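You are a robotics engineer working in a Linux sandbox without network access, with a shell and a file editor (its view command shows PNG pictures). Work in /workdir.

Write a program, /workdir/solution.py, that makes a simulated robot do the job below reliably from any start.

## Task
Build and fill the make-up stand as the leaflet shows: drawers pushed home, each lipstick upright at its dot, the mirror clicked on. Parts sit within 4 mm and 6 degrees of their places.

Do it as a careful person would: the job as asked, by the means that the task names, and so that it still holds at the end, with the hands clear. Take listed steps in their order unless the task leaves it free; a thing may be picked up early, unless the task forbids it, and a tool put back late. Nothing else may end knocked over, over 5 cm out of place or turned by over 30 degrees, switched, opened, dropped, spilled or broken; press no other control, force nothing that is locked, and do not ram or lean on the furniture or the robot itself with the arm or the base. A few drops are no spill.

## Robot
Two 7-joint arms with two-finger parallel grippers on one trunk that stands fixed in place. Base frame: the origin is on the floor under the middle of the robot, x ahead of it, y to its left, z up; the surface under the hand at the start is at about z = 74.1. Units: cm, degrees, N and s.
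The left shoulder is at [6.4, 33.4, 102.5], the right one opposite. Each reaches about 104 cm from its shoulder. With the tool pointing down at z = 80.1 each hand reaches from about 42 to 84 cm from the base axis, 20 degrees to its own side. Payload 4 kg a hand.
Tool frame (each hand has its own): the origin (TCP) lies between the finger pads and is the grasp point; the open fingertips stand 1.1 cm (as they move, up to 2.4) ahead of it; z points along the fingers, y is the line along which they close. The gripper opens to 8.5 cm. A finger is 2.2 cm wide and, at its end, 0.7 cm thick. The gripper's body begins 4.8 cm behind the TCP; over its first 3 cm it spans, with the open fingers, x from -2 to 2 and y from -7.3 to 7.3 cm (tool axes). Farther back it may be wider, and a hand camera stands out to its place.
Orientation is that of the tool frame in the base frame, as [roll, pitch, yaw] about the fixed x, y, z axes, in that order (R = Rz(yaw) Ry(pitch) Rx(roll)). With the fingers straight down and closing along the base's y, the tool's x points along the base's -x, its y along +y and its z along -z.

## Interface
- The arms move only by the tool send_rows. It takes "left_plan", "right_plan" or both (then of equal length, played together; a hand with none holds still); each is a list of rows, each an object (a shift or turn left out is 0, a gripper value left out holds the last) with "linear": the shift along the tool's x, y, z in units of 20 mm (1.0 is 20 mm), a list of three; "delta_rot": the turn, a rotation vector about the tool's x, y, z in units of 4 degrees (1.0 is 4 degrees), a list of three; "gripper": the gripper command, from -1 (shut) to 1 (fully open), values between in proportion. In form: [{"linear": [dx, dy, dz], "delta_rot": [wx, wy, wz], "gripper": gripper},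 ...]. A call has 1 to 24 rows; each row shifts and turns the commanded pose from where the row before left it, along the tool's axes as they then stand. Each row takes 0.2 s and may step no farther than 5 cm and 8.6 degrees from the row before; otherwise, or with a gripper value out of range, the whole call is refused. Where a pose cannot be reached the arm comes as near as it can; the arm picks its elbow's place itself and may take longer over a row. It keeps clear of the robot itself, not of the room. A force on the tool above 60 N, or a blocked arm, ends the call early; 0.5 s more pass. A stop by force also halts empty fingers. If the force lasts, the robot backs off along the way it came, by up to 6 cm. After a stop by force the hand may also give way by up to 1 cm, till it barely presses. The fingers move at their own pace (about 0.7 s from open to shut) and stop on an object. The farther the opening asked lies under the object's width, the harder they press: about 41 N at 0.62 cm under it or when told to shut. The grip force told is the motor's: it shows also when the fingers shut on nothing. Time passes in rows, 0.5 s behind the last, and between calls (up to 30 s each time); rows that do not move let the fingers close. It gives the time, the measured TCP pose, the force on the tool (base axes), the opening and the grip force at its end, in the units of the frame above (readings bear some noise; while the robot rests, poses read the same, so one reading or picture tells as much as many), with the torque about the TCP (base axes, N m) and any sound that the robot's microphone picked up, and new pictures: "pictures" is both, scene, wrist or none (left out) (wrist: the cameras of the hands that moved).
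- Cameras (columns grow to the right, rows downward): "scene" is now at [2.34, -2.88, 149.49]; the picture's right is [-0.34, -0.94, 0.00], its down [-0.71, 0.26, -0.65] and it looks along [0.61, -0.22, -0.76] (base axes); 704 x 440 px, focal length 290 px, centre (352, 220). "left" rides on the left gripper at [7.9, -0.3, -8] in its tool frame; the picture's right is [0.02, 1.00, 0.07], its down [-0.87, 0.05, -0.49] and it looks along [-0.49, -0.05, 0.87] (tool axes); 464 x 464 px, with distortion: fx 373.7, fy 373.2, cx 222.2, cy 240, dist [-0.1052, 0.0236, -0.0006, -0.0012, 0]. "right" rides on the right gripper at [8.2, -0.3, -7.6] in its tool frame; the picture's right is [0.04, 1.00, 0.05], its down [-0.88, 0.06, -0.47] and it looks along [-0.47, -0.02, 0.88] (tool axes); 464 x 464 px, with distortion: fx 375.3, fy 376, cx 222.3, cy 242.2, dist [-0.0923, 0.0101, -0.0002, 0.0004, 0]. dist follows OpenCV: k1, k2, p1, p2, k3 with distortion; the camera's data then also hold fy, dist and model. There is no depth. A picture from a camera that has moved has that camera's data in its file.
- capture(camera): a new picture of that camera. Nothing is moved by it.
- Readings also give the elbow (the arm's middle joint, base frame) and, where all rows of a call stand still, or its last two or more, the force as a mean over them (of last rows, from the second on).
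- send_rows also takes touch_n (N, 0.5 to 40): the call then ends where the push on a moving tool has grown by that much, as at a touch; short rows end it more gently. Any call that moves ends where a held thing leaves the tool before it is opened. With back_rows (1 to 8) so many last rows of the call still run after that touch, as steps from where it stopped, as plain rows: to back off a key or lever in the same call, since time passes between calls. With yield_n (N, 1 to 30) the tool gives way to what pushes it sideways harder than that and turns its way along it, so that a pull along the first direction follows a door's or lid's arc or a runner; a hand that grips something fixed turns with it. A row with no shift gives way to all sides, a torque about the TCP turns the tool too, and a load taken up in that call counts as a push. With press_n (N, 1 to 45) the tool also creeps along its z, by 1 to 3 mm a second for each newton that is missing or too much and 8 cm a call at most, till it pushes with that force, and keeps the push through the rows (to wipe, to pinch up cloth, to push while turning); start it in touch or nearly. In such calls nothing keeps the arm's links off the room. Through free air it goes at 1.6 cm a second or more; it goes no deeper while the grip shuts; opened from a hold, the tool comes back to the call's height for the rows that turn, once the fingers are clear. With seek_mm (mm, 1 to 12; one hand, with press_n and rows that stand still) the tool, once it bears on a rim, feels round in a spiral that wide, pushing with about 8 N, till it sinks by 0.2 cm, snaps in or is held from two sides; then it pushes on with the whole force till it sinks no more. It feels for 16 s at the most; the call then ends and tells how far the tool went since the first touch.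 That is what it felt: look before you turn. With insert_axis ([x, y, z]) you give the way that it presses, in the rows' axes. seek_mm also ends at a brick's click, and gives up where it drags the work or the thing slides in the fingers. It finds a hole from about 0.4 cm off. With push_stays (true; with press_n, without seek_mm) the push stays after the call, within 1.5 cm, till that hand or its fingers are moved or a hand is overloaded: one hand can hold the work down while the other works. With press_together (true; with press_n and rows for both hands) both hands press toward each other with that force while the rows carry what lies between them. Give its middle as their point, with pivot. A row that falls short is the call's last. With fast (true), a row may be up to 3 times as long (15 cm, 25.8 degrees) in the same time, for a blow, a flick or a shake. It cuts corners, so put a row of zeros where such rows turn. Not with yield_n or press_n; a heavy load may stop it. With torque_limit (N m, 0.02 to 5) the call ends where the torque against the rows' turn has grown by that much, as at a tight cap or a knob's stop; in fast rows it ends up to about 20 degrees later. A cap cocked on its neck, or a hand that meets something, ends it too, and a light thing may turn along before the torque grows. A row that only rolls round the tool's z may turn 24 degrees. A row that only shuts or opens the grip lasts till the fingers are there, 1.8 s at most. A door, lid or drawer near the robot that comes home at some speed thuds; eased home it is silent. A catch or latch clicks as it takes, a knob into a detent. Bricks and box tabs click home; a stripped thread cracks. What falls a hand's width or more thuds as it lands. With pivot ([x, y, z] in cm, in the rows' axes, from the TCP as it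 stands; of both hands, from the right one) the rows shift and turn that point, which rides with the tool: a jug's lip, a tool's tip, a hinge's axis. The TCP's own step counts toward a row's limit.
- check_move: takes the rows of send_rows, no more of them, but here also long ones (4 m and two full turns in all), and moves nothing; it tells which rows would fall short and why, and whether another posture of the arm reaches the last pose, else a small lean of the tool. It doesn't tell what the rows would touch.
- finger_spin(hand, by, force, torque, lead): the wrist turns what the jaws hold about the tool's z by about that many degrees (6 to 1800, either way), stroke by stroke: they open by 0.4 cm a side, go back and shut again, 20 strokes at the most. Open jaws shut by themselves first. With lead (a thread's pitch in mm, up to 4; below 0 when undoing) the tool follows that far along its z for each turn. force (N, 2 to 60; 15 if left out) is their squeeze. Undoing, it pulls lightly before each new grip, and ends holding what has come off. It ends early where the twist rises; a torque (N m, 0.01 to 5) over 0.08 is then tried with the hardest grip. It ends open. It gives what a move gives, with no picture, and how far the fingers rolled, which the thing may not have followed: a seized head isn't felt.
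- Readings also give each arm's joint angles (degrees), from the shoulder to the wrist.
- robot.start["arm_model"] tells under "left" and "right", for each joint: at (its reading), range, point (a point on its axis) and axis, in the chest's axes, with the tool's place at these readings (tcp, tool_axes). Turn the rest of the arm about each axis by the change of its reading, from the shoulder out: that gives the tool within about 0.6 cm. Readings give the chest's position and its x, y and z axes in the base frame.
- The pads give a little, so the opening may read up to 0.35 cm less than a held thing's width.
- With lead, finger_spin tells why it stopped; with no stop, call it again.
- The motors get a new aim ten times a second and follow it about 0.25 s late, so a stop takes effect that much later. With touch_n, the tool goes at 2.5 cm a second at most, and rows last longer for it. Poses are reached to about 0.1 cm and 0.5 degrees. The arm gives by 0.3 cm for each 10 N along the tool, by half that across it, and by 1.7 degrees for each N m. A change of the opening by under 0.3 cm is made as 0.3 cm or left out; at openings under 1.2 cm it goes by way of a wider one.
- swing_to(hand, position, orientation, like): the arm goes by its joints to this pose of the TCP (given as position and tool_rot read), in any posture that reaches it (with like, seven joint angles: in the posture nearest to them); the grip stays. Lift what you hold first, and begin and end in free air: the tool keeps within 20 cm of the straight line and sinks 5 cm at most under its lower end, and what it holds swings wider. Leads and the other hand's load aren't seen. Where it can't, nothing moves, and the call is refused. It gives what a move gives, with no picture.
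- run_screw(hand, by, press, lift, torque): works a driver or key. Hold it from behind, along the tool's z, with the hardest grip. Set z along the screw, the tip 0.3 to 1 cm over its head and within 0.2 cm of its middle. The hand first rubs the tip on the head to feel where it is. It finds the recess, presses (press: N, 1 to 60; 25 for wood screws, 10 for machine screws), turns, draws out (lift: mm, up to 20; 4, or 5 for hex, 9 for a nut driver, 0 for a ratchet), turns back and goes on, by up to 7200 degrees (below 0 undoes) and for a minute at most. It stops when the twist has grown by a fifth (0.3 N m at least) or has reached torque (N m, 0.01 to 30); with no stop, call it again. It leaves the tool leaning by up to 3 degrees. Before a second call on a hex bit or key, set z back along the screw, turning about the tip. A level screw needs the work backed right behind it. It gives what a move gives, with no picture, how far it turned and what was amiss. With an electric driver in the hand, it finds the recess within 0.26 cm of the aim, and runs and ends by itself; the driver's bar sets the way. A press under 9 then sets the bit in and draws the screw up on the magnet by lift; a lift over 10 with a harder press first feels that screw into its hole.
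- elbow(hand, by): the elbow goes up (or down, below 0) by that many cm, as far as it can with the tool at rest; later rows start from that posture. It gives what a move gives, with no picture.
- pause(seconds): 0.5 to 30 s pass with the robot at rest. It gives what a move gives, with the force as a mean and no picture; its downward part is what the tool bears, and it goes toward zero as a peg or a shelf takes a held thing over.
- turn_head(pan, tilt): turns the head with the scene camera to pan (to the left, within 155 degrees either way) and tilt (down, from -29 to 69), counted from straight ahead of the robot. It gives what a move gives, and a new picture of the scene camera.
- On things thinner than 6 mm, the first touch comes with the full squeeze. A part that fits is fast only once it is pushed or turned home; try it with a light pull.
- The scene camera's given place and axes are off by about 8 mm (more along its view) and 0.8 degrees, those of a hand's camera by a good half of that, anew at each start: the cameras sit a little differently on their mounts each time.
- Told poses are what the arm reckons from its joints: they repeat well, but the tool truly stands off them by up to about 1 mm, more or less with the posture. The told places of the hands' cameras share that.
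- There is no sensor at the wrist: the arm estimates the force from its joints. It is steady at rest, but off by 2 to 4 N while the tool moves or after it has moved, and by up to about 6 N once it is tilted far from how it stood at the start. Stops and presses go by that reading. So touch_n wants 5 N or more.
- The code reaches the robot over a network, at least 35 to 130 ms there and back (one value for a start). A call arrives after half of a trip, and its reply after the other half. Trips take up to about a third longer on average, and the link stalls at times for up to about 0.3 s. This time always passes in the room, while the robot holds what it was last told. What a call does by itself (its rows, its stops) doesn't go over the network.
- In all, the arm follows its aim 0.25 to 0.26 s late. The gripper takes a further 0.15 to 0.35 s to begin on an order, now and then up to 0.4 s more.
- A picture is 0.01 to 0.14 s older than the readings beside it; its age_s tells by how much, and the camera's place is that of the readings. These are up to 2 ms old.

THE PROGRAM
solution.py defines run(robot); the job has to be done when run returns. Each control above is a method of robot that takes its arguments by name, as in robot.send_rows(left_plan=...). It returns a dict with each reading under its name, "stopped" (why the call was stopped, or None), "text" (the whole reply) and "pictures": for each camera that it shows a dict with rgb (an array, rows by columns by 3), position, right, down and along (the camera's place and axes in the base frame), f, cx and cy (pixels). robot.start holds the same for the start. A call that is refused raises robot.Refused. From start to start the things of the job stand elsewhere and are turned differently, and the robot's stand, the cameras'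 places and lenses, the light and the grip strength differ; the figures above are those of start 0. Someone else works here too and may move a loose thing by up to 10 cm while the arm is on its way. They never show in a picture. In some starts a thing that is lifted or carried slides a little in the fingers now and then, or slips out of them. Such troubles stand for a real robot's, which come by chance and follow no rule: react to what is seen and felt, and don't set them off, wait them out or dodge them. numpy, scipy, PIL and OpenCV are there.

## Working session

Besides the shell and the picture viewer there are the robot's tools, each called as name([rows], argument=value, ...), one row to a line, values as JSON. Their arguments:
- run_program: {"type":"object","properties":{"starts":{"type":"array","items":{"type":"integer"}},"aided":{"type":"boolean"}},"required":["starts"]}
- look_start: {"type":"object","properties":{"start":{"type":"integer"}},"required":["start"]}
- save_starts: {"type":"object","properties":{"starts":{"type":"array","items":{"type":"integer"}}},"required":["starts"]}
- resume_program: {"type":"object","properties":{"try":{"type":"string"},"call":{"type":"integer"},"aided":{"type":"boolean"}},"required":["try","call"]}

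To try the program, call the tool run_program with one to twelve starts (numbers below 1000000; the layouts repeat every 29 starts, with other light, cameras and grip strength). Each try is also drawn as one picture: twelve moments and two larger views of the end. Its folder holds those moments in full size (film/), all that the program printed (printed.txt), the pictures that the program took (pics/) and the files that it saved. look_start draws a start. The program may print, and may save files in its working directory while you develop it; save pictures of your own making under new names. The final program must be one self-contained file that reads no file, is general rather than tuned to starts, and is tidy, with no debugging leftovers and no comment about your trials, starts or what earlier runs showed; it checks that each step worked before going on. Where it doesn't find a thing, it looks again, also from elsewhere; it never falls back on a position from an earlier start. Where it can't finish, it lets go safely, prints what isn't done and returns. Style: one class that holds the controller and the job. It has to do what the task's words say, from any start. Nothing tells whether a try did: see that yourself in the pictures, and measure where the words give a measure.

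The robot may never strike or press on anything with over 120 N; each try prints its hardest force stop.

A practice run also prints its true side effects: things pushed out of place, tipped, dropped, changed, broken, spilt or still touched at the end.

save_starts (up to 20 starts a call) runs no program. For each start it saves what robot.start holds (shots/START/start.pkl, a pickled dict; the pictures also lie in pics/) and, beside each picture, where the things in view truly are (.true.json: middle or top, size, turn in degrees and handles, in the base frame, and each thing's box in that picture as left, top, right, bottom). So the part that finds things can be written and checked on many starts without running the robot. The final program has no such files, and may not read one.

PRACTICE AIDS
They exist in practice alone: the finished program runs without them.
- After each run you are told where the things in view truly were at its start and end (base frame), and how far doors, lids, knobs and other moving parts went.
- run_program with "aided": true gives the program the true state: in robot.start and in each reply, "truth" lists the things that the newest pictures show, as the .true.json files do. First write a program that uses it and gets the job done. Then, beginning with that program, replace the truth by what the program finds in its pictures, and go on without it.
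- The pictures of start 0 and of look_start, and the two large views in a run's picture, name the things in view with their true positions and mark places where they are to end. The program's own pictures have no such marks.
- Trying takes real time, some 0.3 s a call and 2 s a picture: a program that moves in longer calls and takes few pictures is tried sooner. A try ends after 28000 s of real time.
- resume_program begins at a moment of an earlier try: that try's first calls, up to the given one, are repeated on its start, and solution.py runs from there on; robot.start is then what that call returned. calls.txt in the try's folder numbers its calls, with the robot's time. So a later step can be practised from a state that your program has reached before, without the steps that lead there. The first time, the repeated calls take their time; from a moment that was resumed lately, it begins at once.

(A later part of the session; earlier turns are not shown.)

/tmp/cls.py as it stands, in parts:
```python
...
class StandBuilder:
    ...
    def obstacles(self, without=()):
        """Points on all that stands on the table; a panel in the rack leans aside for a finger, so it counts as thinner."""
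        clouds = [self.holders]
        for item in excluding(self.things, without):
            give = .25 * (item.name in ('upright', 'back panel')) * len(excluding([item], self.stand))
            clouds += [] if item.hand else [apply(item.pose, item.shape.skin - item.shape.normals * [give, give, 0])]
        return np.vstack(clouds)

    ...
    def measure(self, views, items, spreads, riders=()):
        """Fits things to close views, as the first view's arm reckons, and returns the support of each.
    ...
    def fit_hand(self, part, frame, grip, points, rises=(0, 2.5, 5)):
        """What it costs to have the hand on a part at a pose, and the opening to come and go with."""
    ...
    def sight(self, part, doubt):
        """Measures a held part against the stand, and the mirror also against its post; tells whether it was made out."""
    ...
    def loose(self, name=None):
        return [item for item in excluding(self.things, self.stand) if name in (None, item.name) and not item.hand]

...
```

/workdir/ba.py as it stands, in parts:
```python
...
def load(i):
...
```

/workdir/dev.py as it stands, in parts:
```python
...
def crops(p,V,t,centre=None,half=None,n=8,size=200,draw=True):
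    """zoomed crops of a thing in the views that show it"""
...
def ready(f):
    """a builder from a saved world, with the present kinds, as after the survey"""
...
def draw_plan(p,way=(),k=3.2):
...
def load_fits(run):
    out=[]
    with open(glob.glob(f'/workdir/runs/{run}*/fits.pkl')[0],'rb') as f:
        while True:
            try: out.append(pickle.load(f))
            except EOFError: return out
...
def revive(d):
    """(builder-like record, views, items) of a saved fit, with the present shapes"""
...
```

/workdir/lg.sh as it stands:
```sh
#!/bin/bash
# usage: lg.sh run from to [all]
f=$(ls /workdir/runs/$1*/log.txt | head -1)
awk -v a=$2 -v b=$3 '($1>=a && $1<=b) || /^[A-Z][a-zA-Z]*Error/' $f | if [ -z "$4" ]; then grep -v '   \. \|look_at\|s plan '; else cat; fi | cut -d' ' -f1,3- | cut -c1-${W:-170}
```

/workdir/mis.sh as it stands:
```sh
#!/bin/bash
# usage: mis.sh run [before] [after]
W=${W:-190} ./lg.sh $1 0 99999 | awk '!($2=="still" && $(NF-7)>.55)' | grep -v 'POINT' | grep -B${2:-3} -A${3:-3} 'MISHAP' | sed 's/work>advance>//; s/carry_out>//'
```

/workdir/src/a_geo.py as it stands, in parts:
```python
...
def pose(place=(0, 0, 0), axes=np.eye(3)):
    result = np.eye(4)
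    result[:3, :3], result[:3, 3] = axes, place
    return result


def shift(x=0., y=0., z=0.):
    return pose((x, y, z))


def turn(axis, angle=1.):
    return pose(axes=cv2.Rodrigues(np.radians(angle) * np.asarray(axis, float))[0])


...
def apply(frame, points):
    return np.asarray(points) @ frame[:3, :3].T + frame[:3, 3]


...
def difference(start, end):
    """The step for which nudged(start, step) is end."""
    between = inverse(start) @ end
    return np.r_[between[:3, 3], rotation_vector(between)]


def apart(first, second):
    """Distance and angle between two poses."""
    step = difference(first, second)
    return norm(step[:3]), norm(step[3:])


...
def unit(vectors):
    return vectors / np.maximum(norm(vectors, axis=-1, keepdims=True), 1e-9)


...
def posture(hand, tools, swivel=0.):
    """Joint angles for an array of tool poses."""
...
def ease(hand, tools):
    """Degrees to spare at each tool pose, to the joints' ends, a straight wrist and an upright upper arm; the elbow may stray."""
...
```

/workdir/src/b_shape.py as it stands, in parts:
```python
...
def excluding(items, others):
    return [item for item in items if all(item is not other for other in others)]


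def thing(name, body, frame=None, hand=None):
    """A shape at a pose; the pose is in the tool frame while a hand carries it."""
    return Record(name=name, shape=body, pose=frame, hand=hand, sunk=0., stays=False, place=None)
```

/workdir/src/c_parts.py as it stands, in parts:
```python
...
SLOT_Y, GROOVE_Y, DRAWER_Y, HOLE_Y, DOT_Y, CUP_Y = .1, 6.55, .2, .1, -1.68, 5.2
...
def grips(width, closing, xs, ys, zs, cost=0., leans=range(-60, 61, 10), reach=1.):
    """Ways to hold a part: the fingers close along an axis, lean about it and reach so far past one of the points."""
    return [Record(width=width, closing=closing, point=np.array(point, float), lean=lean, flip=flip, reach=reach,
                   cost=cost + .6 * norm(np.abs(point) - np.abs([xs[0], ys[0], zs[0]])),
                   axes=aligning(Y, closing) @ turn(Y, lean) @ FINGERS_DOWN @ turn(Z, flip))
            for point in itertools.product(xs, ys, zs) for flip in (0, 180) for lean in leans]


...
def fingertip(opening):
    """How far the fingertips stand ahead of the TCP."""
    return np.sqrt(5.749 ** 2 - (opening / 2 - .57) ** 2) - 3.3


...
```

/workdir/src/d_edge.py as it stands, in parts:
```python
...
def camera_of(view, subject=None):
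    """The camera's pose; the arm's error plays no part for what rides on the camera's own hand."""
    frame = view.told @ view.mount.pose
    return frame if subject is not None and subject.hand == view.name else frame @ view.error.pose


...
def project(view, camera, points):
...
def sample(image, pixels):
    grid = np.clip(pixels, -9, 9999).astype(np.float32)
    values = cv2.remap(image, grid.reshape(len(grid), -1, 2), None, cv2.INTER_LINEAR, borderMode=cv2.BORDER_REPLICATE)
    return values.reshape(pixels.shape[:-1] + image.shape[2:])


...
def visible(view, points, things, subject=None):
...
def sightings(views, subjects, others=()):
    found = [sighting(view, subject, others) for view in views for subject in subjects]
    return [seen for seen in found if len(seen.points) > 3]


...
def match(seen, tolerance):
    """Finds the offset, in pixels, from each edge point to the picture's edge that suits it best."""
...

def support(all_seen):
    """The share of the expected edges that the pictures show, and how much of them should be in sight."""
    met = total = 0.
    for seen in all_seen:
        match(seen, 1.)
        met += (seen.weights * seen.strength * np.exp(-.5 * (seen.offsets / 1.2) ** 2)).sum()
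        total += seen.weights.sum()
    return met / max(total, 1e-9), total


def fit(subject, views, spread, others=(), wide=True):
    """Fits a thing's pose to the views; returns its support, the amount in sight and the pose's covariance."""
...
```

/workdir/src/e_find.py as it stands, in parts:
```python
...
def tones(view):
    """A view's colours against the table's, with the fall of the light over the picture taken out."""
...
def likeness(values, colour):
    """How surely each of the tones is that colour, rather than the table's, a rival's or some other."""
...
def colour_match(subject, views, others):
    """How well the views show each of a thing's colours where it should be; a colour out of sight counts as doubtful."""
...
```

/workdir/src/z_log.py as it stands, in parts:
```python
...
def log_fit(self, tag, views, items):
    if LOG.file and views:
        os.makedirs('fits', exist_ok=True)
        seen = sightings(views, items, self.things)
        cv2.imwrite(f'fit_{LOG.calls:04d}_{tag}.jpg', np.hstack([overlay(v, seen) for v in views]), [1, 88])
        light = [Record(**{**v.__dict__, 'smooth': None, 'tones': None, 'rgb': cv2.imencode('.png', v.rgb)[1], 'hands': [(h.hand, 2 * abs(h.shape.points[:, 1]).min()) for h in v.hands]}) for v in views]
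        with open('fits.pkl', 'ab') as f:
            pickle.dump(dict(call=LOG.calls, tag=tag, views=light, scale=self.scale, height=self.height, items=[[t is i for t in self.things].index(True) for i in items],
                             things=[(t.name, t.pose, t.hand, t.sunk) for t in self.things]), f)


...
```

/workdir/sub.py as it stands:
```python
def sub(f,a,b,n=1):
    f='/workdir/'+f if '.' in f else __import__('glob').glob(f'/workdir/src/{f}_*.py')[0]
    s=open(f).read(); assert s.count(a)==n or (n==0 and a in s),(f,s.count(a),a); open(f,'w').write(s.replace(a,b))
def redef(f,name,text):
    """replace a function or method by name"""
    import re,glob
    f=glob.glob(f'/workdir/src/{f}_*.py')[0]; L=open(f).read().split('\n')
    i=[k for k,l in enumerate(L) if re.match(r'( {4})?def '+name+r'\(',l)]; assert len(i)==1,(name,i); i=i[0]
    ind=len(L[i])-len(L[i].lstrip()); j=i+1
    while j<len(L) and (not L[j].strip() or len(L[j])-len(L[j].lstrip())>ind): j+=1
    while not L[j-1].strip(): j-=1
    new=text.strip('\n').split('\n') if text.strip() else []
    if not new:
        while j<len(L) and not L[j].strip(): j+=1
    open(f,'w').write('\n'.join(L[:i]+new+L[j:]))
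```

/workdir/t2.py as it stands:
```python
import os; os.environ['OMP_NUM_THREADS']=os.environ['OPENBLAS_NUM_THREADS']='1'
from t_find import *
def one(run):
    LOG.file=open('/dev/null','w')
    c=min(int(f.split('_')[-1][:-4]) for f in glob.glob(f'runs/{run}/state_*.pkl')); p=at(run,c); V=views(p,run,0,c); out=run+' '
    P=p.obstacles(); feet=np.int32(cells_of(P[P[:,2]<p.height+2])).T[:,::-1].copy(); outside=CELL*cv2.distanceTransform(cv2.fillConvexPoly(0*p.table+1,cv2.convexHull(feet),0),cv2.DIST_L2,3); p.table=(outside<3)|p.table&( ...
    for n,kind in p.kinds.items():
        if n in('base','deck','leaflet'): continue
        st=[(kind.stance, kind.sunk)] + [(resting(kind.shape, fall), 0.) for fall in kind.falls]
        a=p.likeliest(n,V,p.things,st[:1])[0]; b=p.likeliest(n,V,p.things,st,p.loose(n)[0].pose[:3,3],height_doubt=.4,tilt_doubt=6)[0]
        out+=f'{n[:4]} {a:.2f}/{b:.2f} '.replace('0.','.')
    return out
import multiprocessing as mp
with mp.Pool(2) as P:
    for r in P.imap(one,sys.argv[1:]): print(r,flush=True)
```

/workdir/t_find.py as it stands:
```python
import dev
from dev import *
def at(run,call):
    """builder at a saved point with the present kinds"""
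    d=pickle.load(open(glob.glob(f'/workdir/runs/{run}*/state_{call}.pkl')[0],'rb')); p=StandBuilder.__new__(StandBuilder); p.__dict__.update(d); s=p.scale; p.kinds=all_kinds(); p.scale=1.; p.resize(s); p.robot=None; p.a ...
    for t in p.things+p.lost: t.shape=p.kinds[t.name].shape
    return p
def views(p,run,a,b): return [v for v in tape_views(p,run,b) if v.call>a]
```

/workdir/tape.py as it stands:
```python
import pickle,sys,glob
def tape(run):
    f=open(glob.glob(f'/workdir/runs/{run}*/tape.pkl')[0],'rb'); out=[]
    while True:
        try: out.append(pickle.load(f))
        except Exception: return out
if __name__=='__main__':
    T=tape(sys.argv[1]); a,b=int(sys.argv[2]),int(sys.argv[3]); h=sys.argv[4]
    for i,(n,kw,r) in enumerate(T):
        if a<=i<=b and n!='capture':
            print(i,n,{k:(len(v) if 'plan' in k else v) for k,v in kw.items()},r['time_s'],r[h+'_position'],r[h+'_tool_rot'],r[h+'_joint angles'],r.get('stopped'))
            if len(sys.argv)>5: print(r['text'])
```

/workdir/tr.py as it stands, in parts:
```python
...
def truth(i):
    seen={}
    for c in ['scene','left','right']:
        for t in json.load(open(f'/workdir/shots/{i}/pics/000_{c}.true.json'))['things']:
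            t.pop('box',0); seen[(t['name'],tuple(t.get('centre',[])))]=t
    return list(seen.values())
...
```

View /workdir/v/a.jpg

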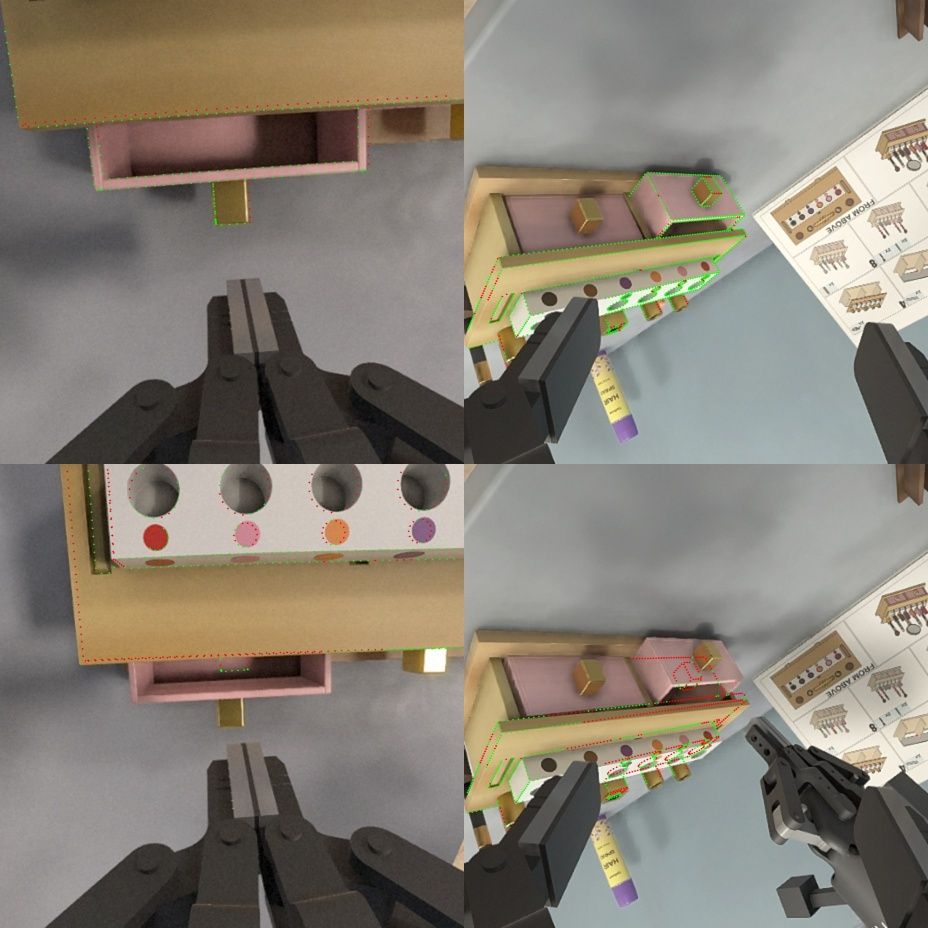

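```bash
cd /workdir && cat tr.py; python - <<'E'
from tr import truth
T=truth(5)
print(type(T)); 
for k in list(T)[:40]: print(k, T[k] if isinstance(T,dict) else '')
E
```

```text
import json, pickle, numpy as np
def truth(i):
    seen={}
    for c in ['scene','left','right']:
        for t in json.load(open(f'/workdir/shots/{i}/pics/000_{c}.true.json'))['things']:
            t.pop('box',0); seen[(t['name'],tuple(t.get('centre',[])))]=t
    return list(seen.values())
if __name__=='__main__':
  names=set()
  for i in range(29):
    T=truth(i); s=f'{i:2d} '
    for t in T:
        names.add(t['name'])
        k={'make-up stand base':'B','white back panel':'W','pink drawer':'D','top deck':'T','black powder brush':'br'}.get(t['name'])
        if k=='B': s+=f"L{t['size'][0]} z{t['foot_top_z'][0]} "
        if k: s+=f"{k}({t['centre'][0]:.0f},{t['centre'][1]:.0f},{t['yaw']:.0f}) "
    print(s)
  print(names)
<class 'list'>
{'name': 'make-up stand base', 'centre': [64.5, 7.7, 74.6], 'size': [25.5, 14.5, 1.4], 'yaw': -163.0, 'tilt': 0, 'foot_top_z': [73.9, 75.3]} 
{'name': 'upright panel', 'centre': [59.2, 48.0, 77.9], 'size': [0.8, 11.6, 7.1], 'yaw': 64.0, 'tilt': 0, 'foot_top_z': [74.3, 81.4]} 
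{'name': 'upright panel', 'centre': [58.4, 44.0, 77.9], 'size': [0.8, 11.6, 7.1], 'yaw': 64.0, 'tilt': 0, 'foot_top_z': [74.3, 81.4]} 
{'name': 'upright panel', 'centre': [56.7, 40.6, 77.9], 'size': [0.8, 11.6, 7.1], 'yaw': 64.0, 'tilt': 0, 'foot_top_z': [74.3, 81.4]} 
{'name': 'white back panel', 'centre': [61.8, 51.0, 77.5], 'size': [23.2, 0.6, 6.3], 'yaw': -26.0, 'tilt': 0, 'foot_top_z': [74.3, 80.7]} 
{'name': 'pink drawer', 'centre': [50.2, 23.8, 76.6], 'size': [10.3, 13.5, 5.3], 'yaw': -41.0, 'tilt': 0, 'foot_top_z': [73.9, 79.3]} 
{'name': 'pink drawer', 'centre': [70.0, 32.8, 76.6], 'size': [10.3, 13.5, 5.3], 'yaw': -52.0, 'tilt': 0, 'foot_top_z': [73.9, 79.3]} 
{'name': 'top deck', 'centre': [93.9, -7.4, 75.7], 'size': [25.5, 13.5, 3.6], 'yaw': -88.0, 'tilt': 0, 'foot_top_z': [73.9, 77.5]} 
{'name': 'ruby lipstick', 'centre': [80.3, -30.5, 77.4], 'size': [1.9, 1.9, 7.0], 'yaw': -38.0, 'tilt': 0, 'foot_top_z': [73.9, 80.9]} 
{'name': 'rose lipstick', 'centre': [64.8, -2.4, 77.4], 'size': [1.9, 1.9, 7.0], 'yaw': 43.0, 'tilt': 0, 'foot_top_z': [73.9, 80.9]} 
{'name': 'coral lipstick', 'centre': [77.9, -24.2, 77.4], 'size': [1.9, 1.9, 7.0], 'yaw': 69.0, 'tilt': 0, 'foot_top_z': [73.9, 80.9]} 
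{'name': 'plum lipstick', 'centre': [68.8, -12.1, 77.4], 'size': [1.9, 1.9, 7.0], 'yaw': 77.0, 'tilt': 0, 'foot_top_z': [73.9, 80.9]} 
{'name': 'cocoa lipstick', 'centre': [59.5, -11.4, 77.4], 'size': [1.9, 1.9, 7.0], 'yaw': 161.0, 'tilt': 0, 'foot_top_z': [73.9, 80.9]} 
{'name': 'onyx lipstick', 'centre': [66.7, -22.1, 77.4], 'size': [1.9, 1.9, 7.0], 'yaw': 56.0, 'tilt': 0, 'foot_top_z': [73.9, 80.9]} 
{'name': 'black powder brush', 'centre': [55.0, -19.7, 80.8], 'size': [2.6, 2.6, 13.0], 'yaw': 14.0, 'tilt': 0, 'foot_top_z': [74.3, 87.3]} 
{'name': 'teal shadow brush', 'centre': [61.7, -37.9, 80.0], 'size': [1.3, 1.3, 11.4], 'yaw': -161.0, 'tilt': 0, 'foot_top_z': [74.3, 85.7]} 
```

```bash
cd /workdir && W=170 ./mis.sh 030_start26 3 9 | head -40; python dry.py 5; grep -n 'plan deck\|stand ' w/dry5.txt | cut -c1-200
```

```text
114 PLACED upright [-0.02 0.01 -0.01 0.08 -0.01 -0.24]
114 CHOSEN upright left [0 0 5.2] 0 1.41 2.10 left [0 0 5.2] 0 0.08 3.10 meet None cost 1.50
118 measure upright 0.74 [-0.08 0.09 0 0.02 -0.1 0.29]
125 MISHAP stopped in row 10 (left hand): the held thing left the tool; the commanded pose is now the measured one insert>travel>follow
156 measure base 0.79 [0.03 0.03 0.12 0.14 0.11 -0.05] [0.02 0.04 -0.03 0.03 0.08 0.02] [0.1 0.01 -0.1 -0.04 0.06 0.04] [0 0 -0.08 -0.09 0.02 0.04]
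164 likeliest upright 0.74 1 [59.16 31.37 75.35]
164 REFOUND upright [59.16 31.37 75.35 179.2 77.3 -91.2]
164 ASIDE drawer [69.42 -20.43 73.55 0 0 -23]
169 measure drawer 0.76 [-0.04 0.03 -0.07 0.27 0.21 0.58]
181 measure drawer 0.82 [-0.01 -0.04 -0.08 -0.73 -0.13 -0.03] [0.06 0.01 -0.04 -0.01 0.05 -0.03]
186 MISHAP no hand can bring the upright to its place plan_step
220 measure base 0.79 [-0.01 -0.04 -0.03 -0.07 -0.01 -0.13] [0.02 0.04 0.01 -0.01 0 0.04] [-0.02 -0.04 -0.04 0.04 -0.06 0.02] [-0.04 0.03 -0.06 -0.07 0 0.01]
220 CHOSEN upright left [0 4.2 3.7] -105 30.11 5.80 right [0 0 5.2] -10 1.61 3.10 meet [61.2 3.08 91.02 33.3 64.6 -38.3] cost 55.51
225 measure upright 0.78 [0.02 -0.04 -0.04 0.01 0.02 -0.06]
239 measure upright 0.81 [0.02 -0.01 -0.03 0.62 0.31 0.35] [0.02 0 -0.01 0 0.02 0]
243 measure upright 0.83 [-0.02 0.12 -0.02 0.52 0.09 -0.03]
257 measure upright 0.82 [-0.02 0.12 -0.52 0.01 0.35 0.22] base 0.85 [0.04 0.03 -0.03 0.04 -0.09 0.03] [0.01 0 0 0.07 -0.03 -0.01]
261 short upright 0.02
265 measure upright 0.73 [0.05 -0.02 0.07 0.28 -0.18 -0.35] base 0.84 [-0.02 0 -0.02 -0.03 0.01 0.01] [-0.02 -0.03 -0.01 0.06 0 -0.09]
265 PLACED upright [-0.01 0.06 0.02 -0.26 0.05 -0.59]
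5: 4/19 grasps 4 drags 0 rows 387 19s  faults []  RuntimeError('no hand can bring the deck to its place') in advance>plan_step
18:12 13s stand 981 stay 90.32 best 114.32 90.32 [64.46 7.78 73.94 0 0 -163.2] [64.46 7.78 73.94 0 0 -163.2]
43:51 18s plan deck None
44:51 19s plan deck None
```

```bash
cd /workdir && python - <<'E'
from tr import truth
import numpy as np
job=('base','panel','drawer','deck','lipstick','brush','post','mirror')
for i in range(29):
    T=truth(i); s=f'{i:2d} '
    J=[t for t in T if any(k in t['name'] for k in job) and not any(k in t['name'] for k in('rack','block','plate','holder'))]
    def reach(t): return min(np.hypot(t['centre'][0]-6,t['centre'][1]-y) for y in(33,-33))
    for t in J:
        if reach(t)>76: s+=f"{t['name'].split()[-1]}({reach(t):.0f};{t['yaw']:.0f}) "
    s+='| '
    for t in T:
        if t not in J and 'centre' in t and t['centre'][2]>70 and t['size'][2]>4.5 and 'leaf' not in t['name']:
            d,n=min((np.hypot(*(np.array(t['centre'][:2])-j['centre'][:2])),j['name'].split()[-1]) for j in J)
            if d<30: s+=f"{t['name'][:14]}({t['centre'][0]:.0f},{t['centre'][1]:.0f} h{t['size'][2]:.0f} {n} {d:.0f}) "
    print(s)
print({(t['name'],tuple(np.round(t.get('size',[0])))) for t in truth(3) if not any(k in t['name'] for k in job)})
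E
```

```text
 0 | 
 1 deck(78;-69) | 
 2 deck(83;-178) | 
 3 | 
 4 | 
 5 deck(92;-88) | 
 6 deck(84;153) | 
 7 | 
 8 | 
 9 base(82;20) drawer(77;50) deck(87;2) | 
10 | 
11 deck(77;61) | 
12 drawer(83;-102) deck(81;-179) lipstick(80;111) | 
13 drawer(85;171) | 
14 deck(81;123) | 
15 panel(77;120) drawer(83;-134) | 
16 | 
17 drawer(77;-92) | 
18 deck(84;-136) | 
19 deck(82;-159) | 
20 deck(79;17) | 
21 deck(93;98) lipstick(79;164) lipstick(76;6) | 
22 | 
23 deck(77;-82) | 
24 | 
25 deck(90;119) | 
26 deck(91;171) | 
27 deck(80;-70) | 
28 deck(84;-113) | 
set()
```

```bash
cd /workdir && cat > e1.py <<'E'
from dev import *
p=ready('/workdir/w/5.pkl'); d=p.loose('deck')[0]; pts=p.obstacles([d])
for g in grips(2.36, X, [0], [CUP_Y], [2.7,3.2], 5, range(-75,76,5)):
    g.width*=p.scale; g.frame=pose(g.point*p.scale)@g.axes@shift(z=g.reach-fingertip(g.width))
    T=d.pose@g.frame
    if T[0,2]>.6 and T[2,0]>0:
        for h in ['right']: print(h,g.point,g.lean,g.flip,posture(h,[T])[0].round(),ease(h,T[None]).round(),p.fit_hand(d,d.pose,g,pts))
cv2.imwrite('v/a.jpg',np.vstack([np.hstack([draw_plan(ready(f'/workdir/w/{i}.pkl')) for i in r]) for r in ((5,21),(25,26))]))
E
python e1.py; grep CHOSEN.deck w/dry2[15].txt | cut -c1-170
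```

```text
right [0.  5.2 2.7] 40 180 [ 19.  91.  -0.   1.  14.  51. -22.] [-21.] (np.float64(2.125592347154208), np.float64(4.7))
right [0.  5.2 2.7] 45 180 [ 20.  92.  -0.   1.  18.  45. -25.] [-21.] (np.float64(2.6752742833375405), np.float64(4.7))
right [0.  5.2 2.7] 50 180 [ 20.  85.  -0.  21.  29.  29. -38.] [-1.] (np.float64(3.020263125177651), np.float64(4.7))
right [0.  5.2 2.7] 55 180 [ 21.  83.   0.  31.  50.  20. -60.] [9.] (np.float64(3.27787533379526), np.float64(4.7))
right [0.  5.2 2.7] 60 180 [ 21.  82.  -0.  37.  83.  16. -92.] [1.] (np.float64(16.933288310259925), np.float64(4.7))
right [0.  5.2 2.7] 65 180 [  21.   83.   -0.   41.  113.   19. -122.] [3.] (inf, np.float64(4.7))
right [0.  5.2 2.7] 70 180 [  22.   84.   -0.   43.  130.   24. -140.] [16.] (inf, np.float64(3.7))
right [0.  5.2 2.7] 75 180 [  22.   86.    0.   44.  140.   30. -149.] [21.] (inf, None)
right [0.  5.2 3.2] 40 180 [ 19.  90.   0.   1.  14.  51. -22.] [-21.] (np.float64(0.4488610602669221), np.float64(4.7))
right [0.  5.2 3.2] 45 180 [ 20.  92.  -0.   1.  17.  45. -25.] [-21.] (np.float64(0.4814428800352575), np.float64(4.7))
right [0.  5.2 3.2] 50 180 [ 20.  85.  -0.  21.  29.  29. -38.] [-1.] (np.float64(0.5390681178699106), np.float64(4.7))
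right [0.  5.2 3.2] 55 180 [ 21.  82.  -0.  31.  50.  20. -59.] [9.] (np.float64(0.7259866103327082), np.float64(4.7))
right [0.  5.2 3.2] 60 180 [ 21.  82.  -0.  37.  82.  16. -92.] [1.] (np.float64(2.1716751077903256), np.float64(4.7))
right [0.  5.2 3.2] 65 180 [  21.   82.   -0.   41.  112.   19. -122.] [2.] (np.float64(8.529784736188919), np.float64(4.7))
right [0.  5.2 3.2] 70 180 [  22.   84.    0.   44.  130.   24. -140.] [15.] (inf, np.float64(4.7))
right [0.  5.2 3.2] 75 180 [  22.   86.   -0.   44.  140.   30. -149.] [21.] (inf, None)
w/dry21.txt:65 26s CHOSEN deck right [0 5.2 2.7] -40 8.78 4.70 left [-7 -0.3 2.7] -40 22.02 6.50 meet [45.85 -2.72 90.76 38.6 0.4 -125.6] cost 55.68
w/dry25.txt:53 20s CHOSEN deck right [0 5.2 2.7] -30 12.53 4.70 right [0 5.2 2.7] -30 7.47 4.70 meet None cost 20.00
```

View /workdir/v/a.jpg

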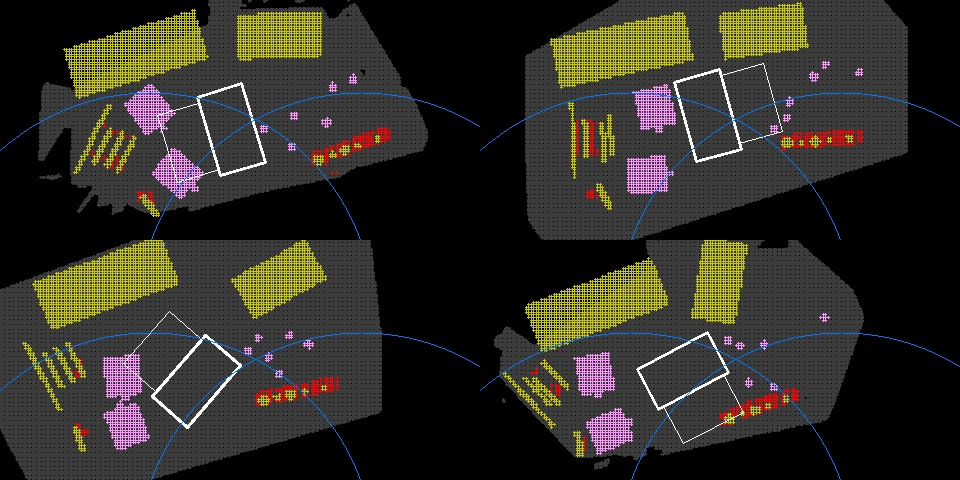

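```bash
cd /workdir && python - <<'E'
import glob,pickle,re,collections
C=collections.Counter()
for f in glob.glob('runs/02[4-9]*/tape.pkl')+glob.glob('runs/030*/tape.pkl'):
    with open(f,'rb') as h:
        while True:
            try: n,kw,r=pickle.load(h)
            except Exception: break
            if r.get('stopped'): C[n,tuple(k for k in kw if 'plan' not in k),re.sub(r'[\d.]+|left hand|right hand','#',r['stopped'])]+=1
            if r.get('heard'): C['heard',str(r['heard'])[:40]]+=1
for k,v in C.most_common(): print(v,k)
E
grep -h 'short deck\|PLACED deck\|measure deck.* base\|CHOSEN deck' runs/02[89]*/log.txt runs/030_start{8,10,13,26}/log.txt | cut -d' ' -f3- | cut -c1-150 | head -50
```

```text
19 ('send_rows', ('touch_n',), "stopped in row # (#): the force on the tool changed by as much as was asked; the commanded pose now lies on the row's line, as far along as the tool got")
9 ('send_rows', ('press_n', 'seek_mm', 'insert_axis'), 'stopped in row # (#): it sank and bears again, or is held from two sides; the commanded pose is now the measured one')
8 ('heard', 'snap')
4 ('send_rows', (), 'stopped in row # (#): the held thing left the tool; the commanded pose is now the measured one')
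2 ('send_rows', (), 'stopped in row # (#): the arm was blocked; the commanded pose is now the measured one')
1 ('heard', 'thud')
1 ('send_rows', (), 'stopped in row # (#): the force on the tool passed its limit at # N (the readings are from after the stop); the commanded pose is now the measured one')
CHOSEN deck right [0 5.2 2.7] -20 4.59 4.70 right [0 5.2 2.7] -20 8.21 4.70 meet None cost 12.80
measure deck 0.84 [0.01 -0.02 0.02 -0.33 -0.02 0.01] base 0.68 [-0.05 -0.08 -0.02 0 -0.02 0.03] [-0.02 0 0.02 0.07 -0.03 -0.09]
short deck 0.01
measure deck 0.87 [-0.03 0.06 -0.03 0.24 -0.12 0.04] base 0.66 [-0.02 0.05 -0.01 0 -0.01 -0.04] [0 -0.01 0.01 0.11 -0.07 -0.01]
PLACED deck [-0.02 -0.05 -0.02 0.01 0.01 0.25]
CHOSEN deck right [0 5.2 2.7] -10 4.67 4.60 right [0 5.2 2.7] -10 4.46 4.60 meet None cost 9.13
measure deck 0.81 [0 -0.01 0 -0.28 0.08 0.11] base 0.66 [0.03 0.74 0.02 -0.02 -0.02 0.08] [-0.06 -0.08 0.04 -0.03 -0.01 0.01]
short deck 0.65
measure deck 0.82 [0 -0.01 0.04 -0.31 -0.05 -0.01] base 0.65 [0 0.04 -0.01 0 -0.02 -0.07] [-0.06 -0.08 0.04 -0.01 -0.05 0.03]
short deck 0.68
measure deck 0.81 [0.01 -0.02 0.04 -0.42 -0.12 0.02] base 0.66 [0 0.01 -0.01 0 -0.01 -0.03] [-0.05 -0.08 0.05 0 -0.05 0.03]
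short deck 0.65
measure deck 0.82 [0 -0.01 0.04 -0.4 0.07 0.03] base 0.67 [-0.01 0 -0.02 0 -0.02 -0.02] [-0.05 -0.07 0.04 0 -0.05 0.03]
short deck 0.74
measure deck 0.81 [0 0 0.02 0.03 0.01 -0.05] base 0.68 [0.05 0.71 0.04 -0.03 0.01 -0.05] [-0.05 -0.04 0.01 0.01 -0.04 0.04]
short deck -0.05
measure deck 0.84 [0.07 -0.13 0.09 -1.38 0.01 0.1] base 0.68 [0 -0.05 0.01 -0.01 -0.02 0] [0.03 -0.04 0.02 0.03 -0.08 -0.02]
PLACED deck [0.02 -0.6 0.04 0.08 0.16 0.15]
CHOSEN deck right [-2.8 -0.3 2.3] 0 4.77 6.40 right [-2.8 -0.3 2.3] 0 3.75 6.40 meet None cost 8.51
measure deck 0.85 [-0.17 0 -0.35 -0.09 3.93 -0.01] base 0.70 [0.04 -0.08 0.05 0 0 0.09] [0.06 -0.03 -0.05 0 0.03 -0.08]
short deck 0.01
measure deck 0.87 [-0.02 0.01 0.08 -0.23 0.01 -0.08] base 0.72 [-0.02 -0.01 0.03 0 -0.01 -0.04] [0.05 -0.01 -0.03 0.01 0.07 -0.03]
PLACED deck [0.01 0.02 -0.02 -0.01 -0.01 -0.23]
CHOSEN deck right [0 5.2 2.7] 30 9.45 4.70 right [0 5.2 2.7] 30 7.04 4.70 meet None cost 16.49
measure deck 0.79 [0.01 0.03 -0.01 0.18 -0.04 0.01] base 0.71 [0 0.09 0.04 -0.01 0.04 0] [0.02 -0.01 -0.02 -0.05 0.03 0.08]
short deck 0.00
measure deck 0.83 [-0.02 0 0.09 -0.06 0.09 -0.01] base 0.80 [-0.07 -0.03 -0.02 -0.03 -0.05 0] [-0.01 0.03 -0.02 0.02 0.05 0.05]
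PLACED deck [0.04 0.03 0.02 -0.22 -0.07 -0.06]
CHOSEN deck right [-2.8 -0.3 2.3] 0 7.78 6.50 right [-2.8 -0.3 2.3] 0 3.23 6.50 meet None cost 11.01
measure deck 0.81 [0.03 0.02 0 0.23 0.15 0.29] base 0.77 [-0.04 -0.02 -0.02 -0.09 0.01 0.07] [-0.03 -0.05 0.01 0.04 -0.01 0]
short deck 0.02
measure deck 0.83 [0.02 -0.01 0.06 0.18 0.05 0.05] base 0.74 [-0.01 0.01 0.01 0.01 0.02 -0.02] [-0.03 -0.05 0.02 0.02 0 0.05]
PLACED deck [-0.04 0 0 0.13 0.05 0]
CHOSEN deck right [-7 -0.3 2.7] -30 12.23 5.50 left [2.8 -0.3 2.3] 0 6.19 6.50 meet [47.71 1.81 90.89 0 6 90] cost 42.25
measure deck 0.78 [0.01 0.01 -0.02 0.29 0.04 0] base 0.59 [-0.06 -0.03 0.05 0 -0.01 0.09] [-0.01 -0.01 0.06 -0.08 0.02 0.1]
short deck 0.06
measure deck 0.80 [0.1 -0.01 0.09 0.13 -0.21 0.01] base 0.62 [0.03 -0.02 0.02 0 -0.01 -0.02] [-0.01 0 0.08 -0.04 -0.02 0.08]
PLACED deck [-0.01 0.05 0.03 0.02 0.05 -0.02]
CHOSEN deck right [0 5.2 2.7] -10 4.72 4.60 right [0 5.2 2.7] -10 4.61 4.60 meet None cost 9.33
measure deck 0.80 [-0.01 0.02 0 0.16 0.11 -0.13] base 0.81 [0.06 0.06 0.03 -0.02 -0.01 -0.1] [0.01 -0.02 -0.09 0.05 0 0.04]
short deck 0.04
measure deck 0.80 [-0.02 0.02 -0.07 -0.08 -0.01 0.03] base 0.83 [0 0.01 -0.02 -0.02 0.03 0.04] [0 0 -0.02 0.11 -0.04 0.01]
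PLACED deck [-0.03 0.02 0 -0.17 -0.08 0.12]
CHOSEN deck right [0 5.2 2.7] -10 3.69 4.70 right [0 5.2 2.7] -10 4.78 4.70 meet None cost 8.47
measure deck 0.83 [0.01 0.02 -0.05 0.07 0.09 0.03] base 0.80 [0.04 -0.07 -0.01 -0.02 0.03 0.05] [0.08 0.03 0.04 -0.01 0.15 0.07]
short deck 0.02
measure deck 0.85 [-0.02 0.02 0.12 -0.05 0.02 -0.07] base 0.81 [-0.04 0.02 0 -0.02 0.01 0.01] [0.05 0.03 0.04 -0.01 0.13 0.05]
PLACED deck [-0.01 0.01 0.04 -0.24 -0.09 -0.3]
CHOSEN deck right [-2.8 -0.3 2.3] 0 4.39 6.60 right [-2.8 -0.3 2.3] 0 5.10 6.60 meet None cost 9.49
measure deck 0.83 [0.04 0.01 0.03 -0.06 -0.11 0.19] base 0.77 [-0.03 0.14 0.02 0.02 0.01 0.22] [-0.05 -0.05 -0.08 0.03 -0.11 0]
```

```bash
cd /workdir && sed -n 80,140p dev.py
```

```text
    im=np.zeros((int(75*k),int(150*k),3),np.uint8); px=lambda P:np.int32(np.c_[(80-P[:,1])*k,(105-P[:,0])*k])
    for u in px(GRID_ORIGIN+CELL*np.argwhere(p.margins>0)): cv2.circle(im,tuple(u.tolist()),1,(60,60,60),-1)
    for t,P in p.floor_plan():
        for u in px(P): cv2.circle(im,tuple(u.tolist()),1,(0,0,255) if not t else (255,150,255) if p.movable(t) else (0,200,200),-1)
    for F,col in zip([p.base.pose]+list(way[-1:]),((255,255,255),(0,255,0))):
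        for A in (FOOTPRINT,FORECOURT): cv2.polylines(im,[px(apply(F,np.array([(A[0,i],A[1,j],0) for i,j in ((0,0),(0,1),(1,1),(1,0))])*p.scale))],True,col,2 if A is FOOTPRINT else 1)
    for h in SIDES: cv2.circle(im,tuple(px(shoulder(h)[None])[0].tolist()),int(70*k),(255,120,0))
    return im
def load_fits(run):
    out=[]
    with open(glob.glob(f'/workdir/runs/{run}*/fits.pkl')[0],'rb') as f:
        while True:
            try: out.append(pickle.load(f))
            except EOFError: return out
_K={}
def revive(d):
    """(builder-like record, views, items) of a saved fit, with the present shapes"""
    if d['scale'] not in _K:
        _K[d['scale']]=all_kinds()
        for n,k in _K[d['scale']].items(): rescale(k.shape,1 if n=='leaflet' else d['scale'])
    p=StandBuilder.__new__(StandBuilder); p.kinds=_K[d['scale']]; p.scale=d['scale']; p.height=d['height']; p.things=[]
    for n,F,h,s in d['things']: t=thing(n,p.kinds[n].shape,F,h); t.sunk=s; p.things.append(t)
    V=[]
    for v in d['views']:
        v=Record(**vars(v)); v.rgb=cv2.imdecode(v.rgb,1); v.smooth=cv2.GaussianBlur(v.rgb.astype(np.float32),(0,0),.7); v.hands=[thing('hand',hand_shape(round(o,2)),pose(),h) for h,o in v.hands]; V.append(v)
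    return p,V,[p.things[i] for i in d['items']]
def fit_at(run,call): return revive([d for d in load_fits(run) if d['call']==call][0])
```

```bash
cd /workdir && cat > e2.py <<'E'
import os; os.environ['OMP_NUM_THREADS']=os.environ['OPENBLAS_NUM_THREADS']='1'
import dev
from dev import *
import collections
dev.log=lambda *a:0
def parts(S):
    met,tot=np.zeros(3),np.zeros(3)
    for s in S:
        match(s,1.); w=s.weights[:,None]*s.tangents**2
        met+=(s.strength*np.exp(-.5*(s.offsets/1.2)**2))@w; tot+=w.sum(0)
    return met,tot
def one(run):
    rng=np.random.default_rng(0); R=[]
    for d in load_fits(run):
        if len(d['views'])!=1 or d['tag']=='post': continue
        p,V,(t,*_)=revive(d); p.base=None
        if t.hand: continue
        true=t.pose; up=abs(true[2,:3]); sp=np.r_[.2-.16*up,.3+2*up]
        R.append((t.name.split()[-1],True,run,d['call'],*parts(sightings(V,[t],p.things)),colour_match(t,V,p.things),0))
        for k in range(10):
            a=rng.uniform(0,360) if k>5 else 90*rng.integers(4)+rng.normal()*2
            t.pose=true@turn(Z,a)@shift(rng.choice([1.2,2,3.5,7]))@turn(Z,-a)
            p.measure(V,[t],[sp])
            if apart(t.pose,true)[0]>.5: R.append((t.name.split()[-1],False,run,d['call'],*parts(sightings(V,[t],p.things)),colour_match(t,V,p.things),difference(true,t.pose)[:3]))
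    return R
import multiprocessing as mp
with mp.Pool(2) as P: R=sum(P.map(one,['029_start1/','029_start4/','029_start9/','030_start8/','030_start13/','030_start26/','028_start14/','029_start0/','030_start10/']),[])
pickle.dump(R,open('w/sup.pk','wb'))
E
sed -i "s#runs/{run}\*/fits.pkl#runs/{run.rstrip(\"/\")}/fits.pkl#" dev.py; time python e2.py; cat > e1.py <<'E'
import pickle,numpy as np
R=pickle.load(open('w/sup.pk','rb'))
fs={'all':lambda m,t,c:m.sum()/max(t.sum(),1e-9),'geo':lambda m,t,c:np.prod(((m+3*m.sum()/max(t.sum(),1e-9))/(t+3))**(1/3)),'min':lambda m,t,c:((m+5*m.sum()/max(t.sum(),1e-9))/(t+5)).min(),'col':lambda m,t,c:c}
for n in sorted({r[0] for r in R}):
    for k,f in fs.items():
        a=sorted(f(*r[4:7]) for r in R if r[0]==n and r[1]); b=sorted((f(*r[4:7]) for r in R if r[0]==n and not r[1]),reverse=True)
        print(f'{n:9}{k} true',np.round(a[:4],2),'false',np.round(b[:5],2),len(b),'overlap',sum(x>a[0]-.04 for x in b))
E
python e1.py
```

```text
brush    all true [0.42 0.5  0.51 0.53] false [0.9  0.76 0.74 0.73 0.7 ] 320 overlap 99
brush    geo true [0.41 0.52 0.53 0.55] false [0.9  0.76 0.72 0.67 0.63] 320 overlap 64
brush    min true [0.39 0.41 0.46 0.47] false [0.9  0.76 0.67 0.54 0.53] 320 overlap 42
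brush    col true [0.27 0.29 0.29 0.31] false [0.81 0.78 0.78 0.77 0.76] 320 overlap 115
deck     all true [0.75 0.82 0.84 0.84] false [0.72 0.69 0.68 0.65 0.64] 85 overlap 1
deck     geo true [0.62 0.64 0.71 0.71] false [0.54 0.52 0.52 0.46 0.46] 85 overlap 0
deck     min true [0.32 0.4  0.44 0.44] false [0.44 0.37 0.35 0.28 0.28] 85 overlap 4
deck     col true [0.42 0.52 0.57 0.57] false [0.87 0.86 0.85 0.84 0.84] 85 overlap 61
drawer   all true [0.71 0.74 0.74 0.74] false [0.6  0.6  0.6  0.59 0.56] 213 overlap 0
drawer   geo true [0.65 0.67 0.72 0.72] false [0.65 0.53 0.51 0.51 0.5 ] 213 overlap 1
drawer   min true [0.48 0.58 0.66 0.69] false [0.41 0.39 0.38 0.38 0.37] 213 overlap 0
drawer   col true [0.38 0.4  0.4  0.41] false [0.85 0.79 0.74 0.73 0.72] 213 overlap 98
lipstick all true [0.45 0.5  0.5  0.52] false [0.7  0.52 0.5  0.49 0.47] 510 overlap 9
lipstick geo true [0.45 0.48 0.51 0.51] false [0.63 0.41 0.41 0.4  0.39] 510 overlap 1
lipstick min true [0.36 0.4  0.46 0.49] false [0.48 0.34 0.33 0.31 0.31] 510 overlap 3
lipstick col true [0.32 0.33 0.34 0.39] false [0.86 0.74 0.74 0.69 0.68] 510 overlap 67
mirror   all true [0.5  0.65 0.66 0.7 ] false [0.6  0.55 0.54 0.54 0.54] 70 overlap 9
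mirror   geo true [0.49 0.65 0.65 0.67] false [0.57 0.54 0.54 0.51 0.51] 70 overlap 7
mirror   min true [0.48 0.63 0.64 0.64] false [0.49 0.49 0.47 0.47 0.46] 70 overlap 5
mirror   col true [0.89 0.91 0.93 0.94] false [0.94 0.94 0.93 0.92 0.83] 70 overlap 4
panel    all true [0.84 0.85 0.86 0.89] false [0.96 0.96 0.96 0.95 0.95] 90 overlap 27
panel    geo true [0.71 0.8  0.83 0.87] false [0.82 0.82 0.81 0.8  0.76] 90 overlap 16
panel    min true [0.47 0.59 0.67 0.74] false [0.69 0.69 0.69 0.68 0.66] 90 overlap 30
panel    col true [0.72 0.72 0.72 0.72] false [0.72 0.72 0.72 0.72 0.72] 90 overlap 90
upright  all true [0.62 0.66 0.68 0.69] false [0.94 0.9  0.9  0.89 0.89] 380 overlap 106
upright  geo true [0.59 0.63 0.66 0.68] false [0.94 0.85 0.84 0.84 0.84] 380 overlap 30
upright  min true [0.45 0.6  0.62 0.64] false [0.9  0.79 0.79 0.79 0.78] 380 overlap 41
upright  col true [0.78 0.81 0.82 0.84] false [0.97 0.97 0.96 0.95 0.94] 380 overlap 117
real	0m23.448s
user	0m40.132s
sys	0m0.541s
```

```bash
cd /workdir && cat > e1.py <<'E'
from sub import *
sub('z',"items=[[t is i for t in self.things].index(True) for i in items],","items=[[t is i for t in every].index(True) for i in items],")
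sub('z',"things=[(t.name, t.pose, t.hand, t.sunk) for t in self.things]), f)","things=[(t.name, t.pose, t.hand, t.sunk) for t in every]), f)")
sub('z',"        with open('fits.pkl', 'ab') as f:","        every = self.things + excluding(items, self.things)\n        with open('fits.pkl', 'ab') as f:")
redef('d','support','''
def support(all_seen):
    """How well the pictures show the expected edges, those along each axis counting alike, and how much should be in sight."""
    met, total = np.zeros((2, 3))
    for seen in all_seen:
        match(seen, 1.)
        weights = seen.weights[:, None] * seen.tangents ** 2
        met += seen.strength * np.exp(-.5 * (seen.offsets / 1.2) ** 2) @ weights
        total += weights.sum(0)
    return np.cbrt(np.prod((met + 6 * met.sum() / max(total.sum(), 1e-9)) / (total + 6))), total.sum()
''')
E
cp -r src /tmp/src_030; python e1.py; cat t1.py | head -30
```

```text
from t_find import *
p=at('029_start2',121); V=views(p,'029_start2',121,166); print(len(V))
t=p.loose('upright')[0]; near=apply(t.pose,t.shape.centre); p.lose(t); kind=p.kinds['upright']
st=[(kind.stance, kind.sunk)] + [(resting(kind.shape, fall), 0.) for fall in kind.falls]
for td in (5,8):
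    t0=time.time(); s,f=p.likeliest('upright',V,p.things,st,near,height_doubt=.4,tilt_doubt=td); log(s,f.pose,apply(f.pose,f.shape.centre),time.time()-t0)
ims=crops(p,V,f,n=5)
m=np.uint8(p.table*100+(p.margins>0)*100)[::-1,::-1]; ims.append(cv2.cvtColor(cv2.resize(m,(400,200)),8)); cv2.imwrite('v/a.jpg',np.hstack(ims))
```

```bash
cd /workdir && sed -i "s#glob.glob(f'/workdir/runs/{run}\*/tape.pkl')\[0\]#f'/workdir/runs/{run}/tape.pkl'#" tape.py && sed -i "s#glob.glob(f'/workdir/runs/{run}\*/state_{call}.pkl')\[0\]#f'/workdir/runs/{run}/state_{call}.pkl'#" t_find.py && sed -i 's#f=$(ls /workdir/runs/$1\*/log.txt | head -1)#f=/workdir/runs/$1/log.txt#' lg.sh && python t2.py; cat > t1.py <<'E'
from t_find import *
p=at('030_start13',99); V=views(p,'030_start13',0,99); print(len(V))
t=thing('powder brush',p.kinds['powder brush'].shape,shift(52.18,-36.95,74.56)); t.sunk=2.3
print(support(sightings(V,[t],p.things)),colour_match(t,V,p.things))
for c in ('onyx','brass','sable'):
    b=t.shape; o=[]
    for v in V:
        P=apply(t.pose,b.skin); C=camera_of(v); s=(b.colours==c)&(b.skin[:,2]>2.3)&((b.normals*unit(C[:3,3]-P)).sum(1)>.3)&visible(v,P,[t]+p.things,t)
        if s.any(): o.append(sample(tones(v),project(v,C,P[s])))
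    o=np.vstack(o); print(c,likeness(o,c).mean(),np.percentile(o,[15,50,85],axis=0).T.round(2).tolist())
cv2.imwrite('v/a.jpg',np.hstack(crops(p,V,t,n=6)))
E
python t1.py
```

```text
9_0 39 base 78/84 deck 53/58 draw 71/72 leaf 64/64 upri 77/81 back 60/62 lip 47/47 powd 52/55 shad 44/46 post 45/48 mirr 55/56
9_1 51 base 76/80 deck 56/58 draw 70/72 leaf 42/46 upri 75/78 back 57/58 lip 42/42 powd 47/50 shad 52/52 post 47/46 mirr 51/53
9_2 45 base 65/72 deck 58/59 draw 58/62 leaf 59/62 upri 67/70 back 56/60 lip 42/42 powd 48/50 shad 55/58 post 46/50 mirr 51/53
9_3 41 base 71/75 deck 64/68 draw 63/65 leaf 57/60 upri 73/75 back 62/61 lip 49/49 powd 56/60 shad 54/56 post 45/49 mirr 52/52
9_4 49 base 77/80 deck 66/71 draw 70/71 leaf 66/68 upri 72/78 back 59/61 lip 48/48 powd 54/58 shad 58/61 post 66/67 mirr 64/64
9_9 42 base 75/78 deck 60/65 draw 68/69 leaf 48/52 upri 71/76 back 60/61 lip 50/50 powd 43/48 shad 52/53 post 47/51 mirr 46/49
0_10 40 base 83/85 deck 59/64 draw 74/76 leaf 71/73 upri 76/79 back 57/57 lip 56/57 powd 48/51 shad 47/47 post 53/55 mirr 62/62
0_13 165 base 76/83 deck 67/72 draw 77/77 leaf 64/71 upri 78/84 back 58/61 lip 54/54 powd 43/47 shad 57/58 post 58/60 mirr 59/63
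0_2 45 base 70/75 deck 61/62 draw 63/65 leaf 60/63 upri 66/68 back 57/61 lip 45/45 powd 49/51 shad 55/59 post 51/52 mirr 54/55
0_26 47 base 77/83 deck 56/60 draw 63/64 leaf 63/68 upri 60/63 back 54/57 lip 51/51 powd 48/52 shad 57/60 post 49/50 mirr 50/53
0_5 46 base 75/80 deck 68/69 draw 67/67 leaf 53/57 upri 73/78 back 61/61 lip 53/53 powd 42/45 shad 50/49 post 54/56 mirr 56/58
0_6 47 base 78/84 deck 62/66 draw 74/75 leaf 70/69 upri 75/76 back 60/58 lip 53/53 powd 51/53 shad 60/62 post 51/54 mirr 54/56
0_7 47 base 76/81 deck 55/58 draw 67/70 leaf 71/71 upri 72/74 back 52/53 lip 54/54 powd 42/42 shad 60/61 post 44/46 mirr 55/56
0_8 48 base 79/83 deck 63/68 draw 71/72 leaf 63/65 upri 64/69 back 56/57 lip 48/48 powd 52/52 shad 59/58 post 67/65 mirr 59/59
52
(np.float64(0.6723502965313648), np.float64(395.6777458594646)) 0.5817946984532762
onyx 0.2757343 [[0.12, 0.22, 0.37], [0.18, 0.28, 0.57], [-1.28, -1.04, -0.15]]
brass 0.9556057 [[0.17, 0.22, 0.29], [0.48, 0.65, 0.92], [-0.61, -0.37, -0.22]]
sable 0.75326985 [[0.2, 0.29, 0.33], [0.27, 0.3, 0.5], [-0.65, -0.31, -0.02]]
```

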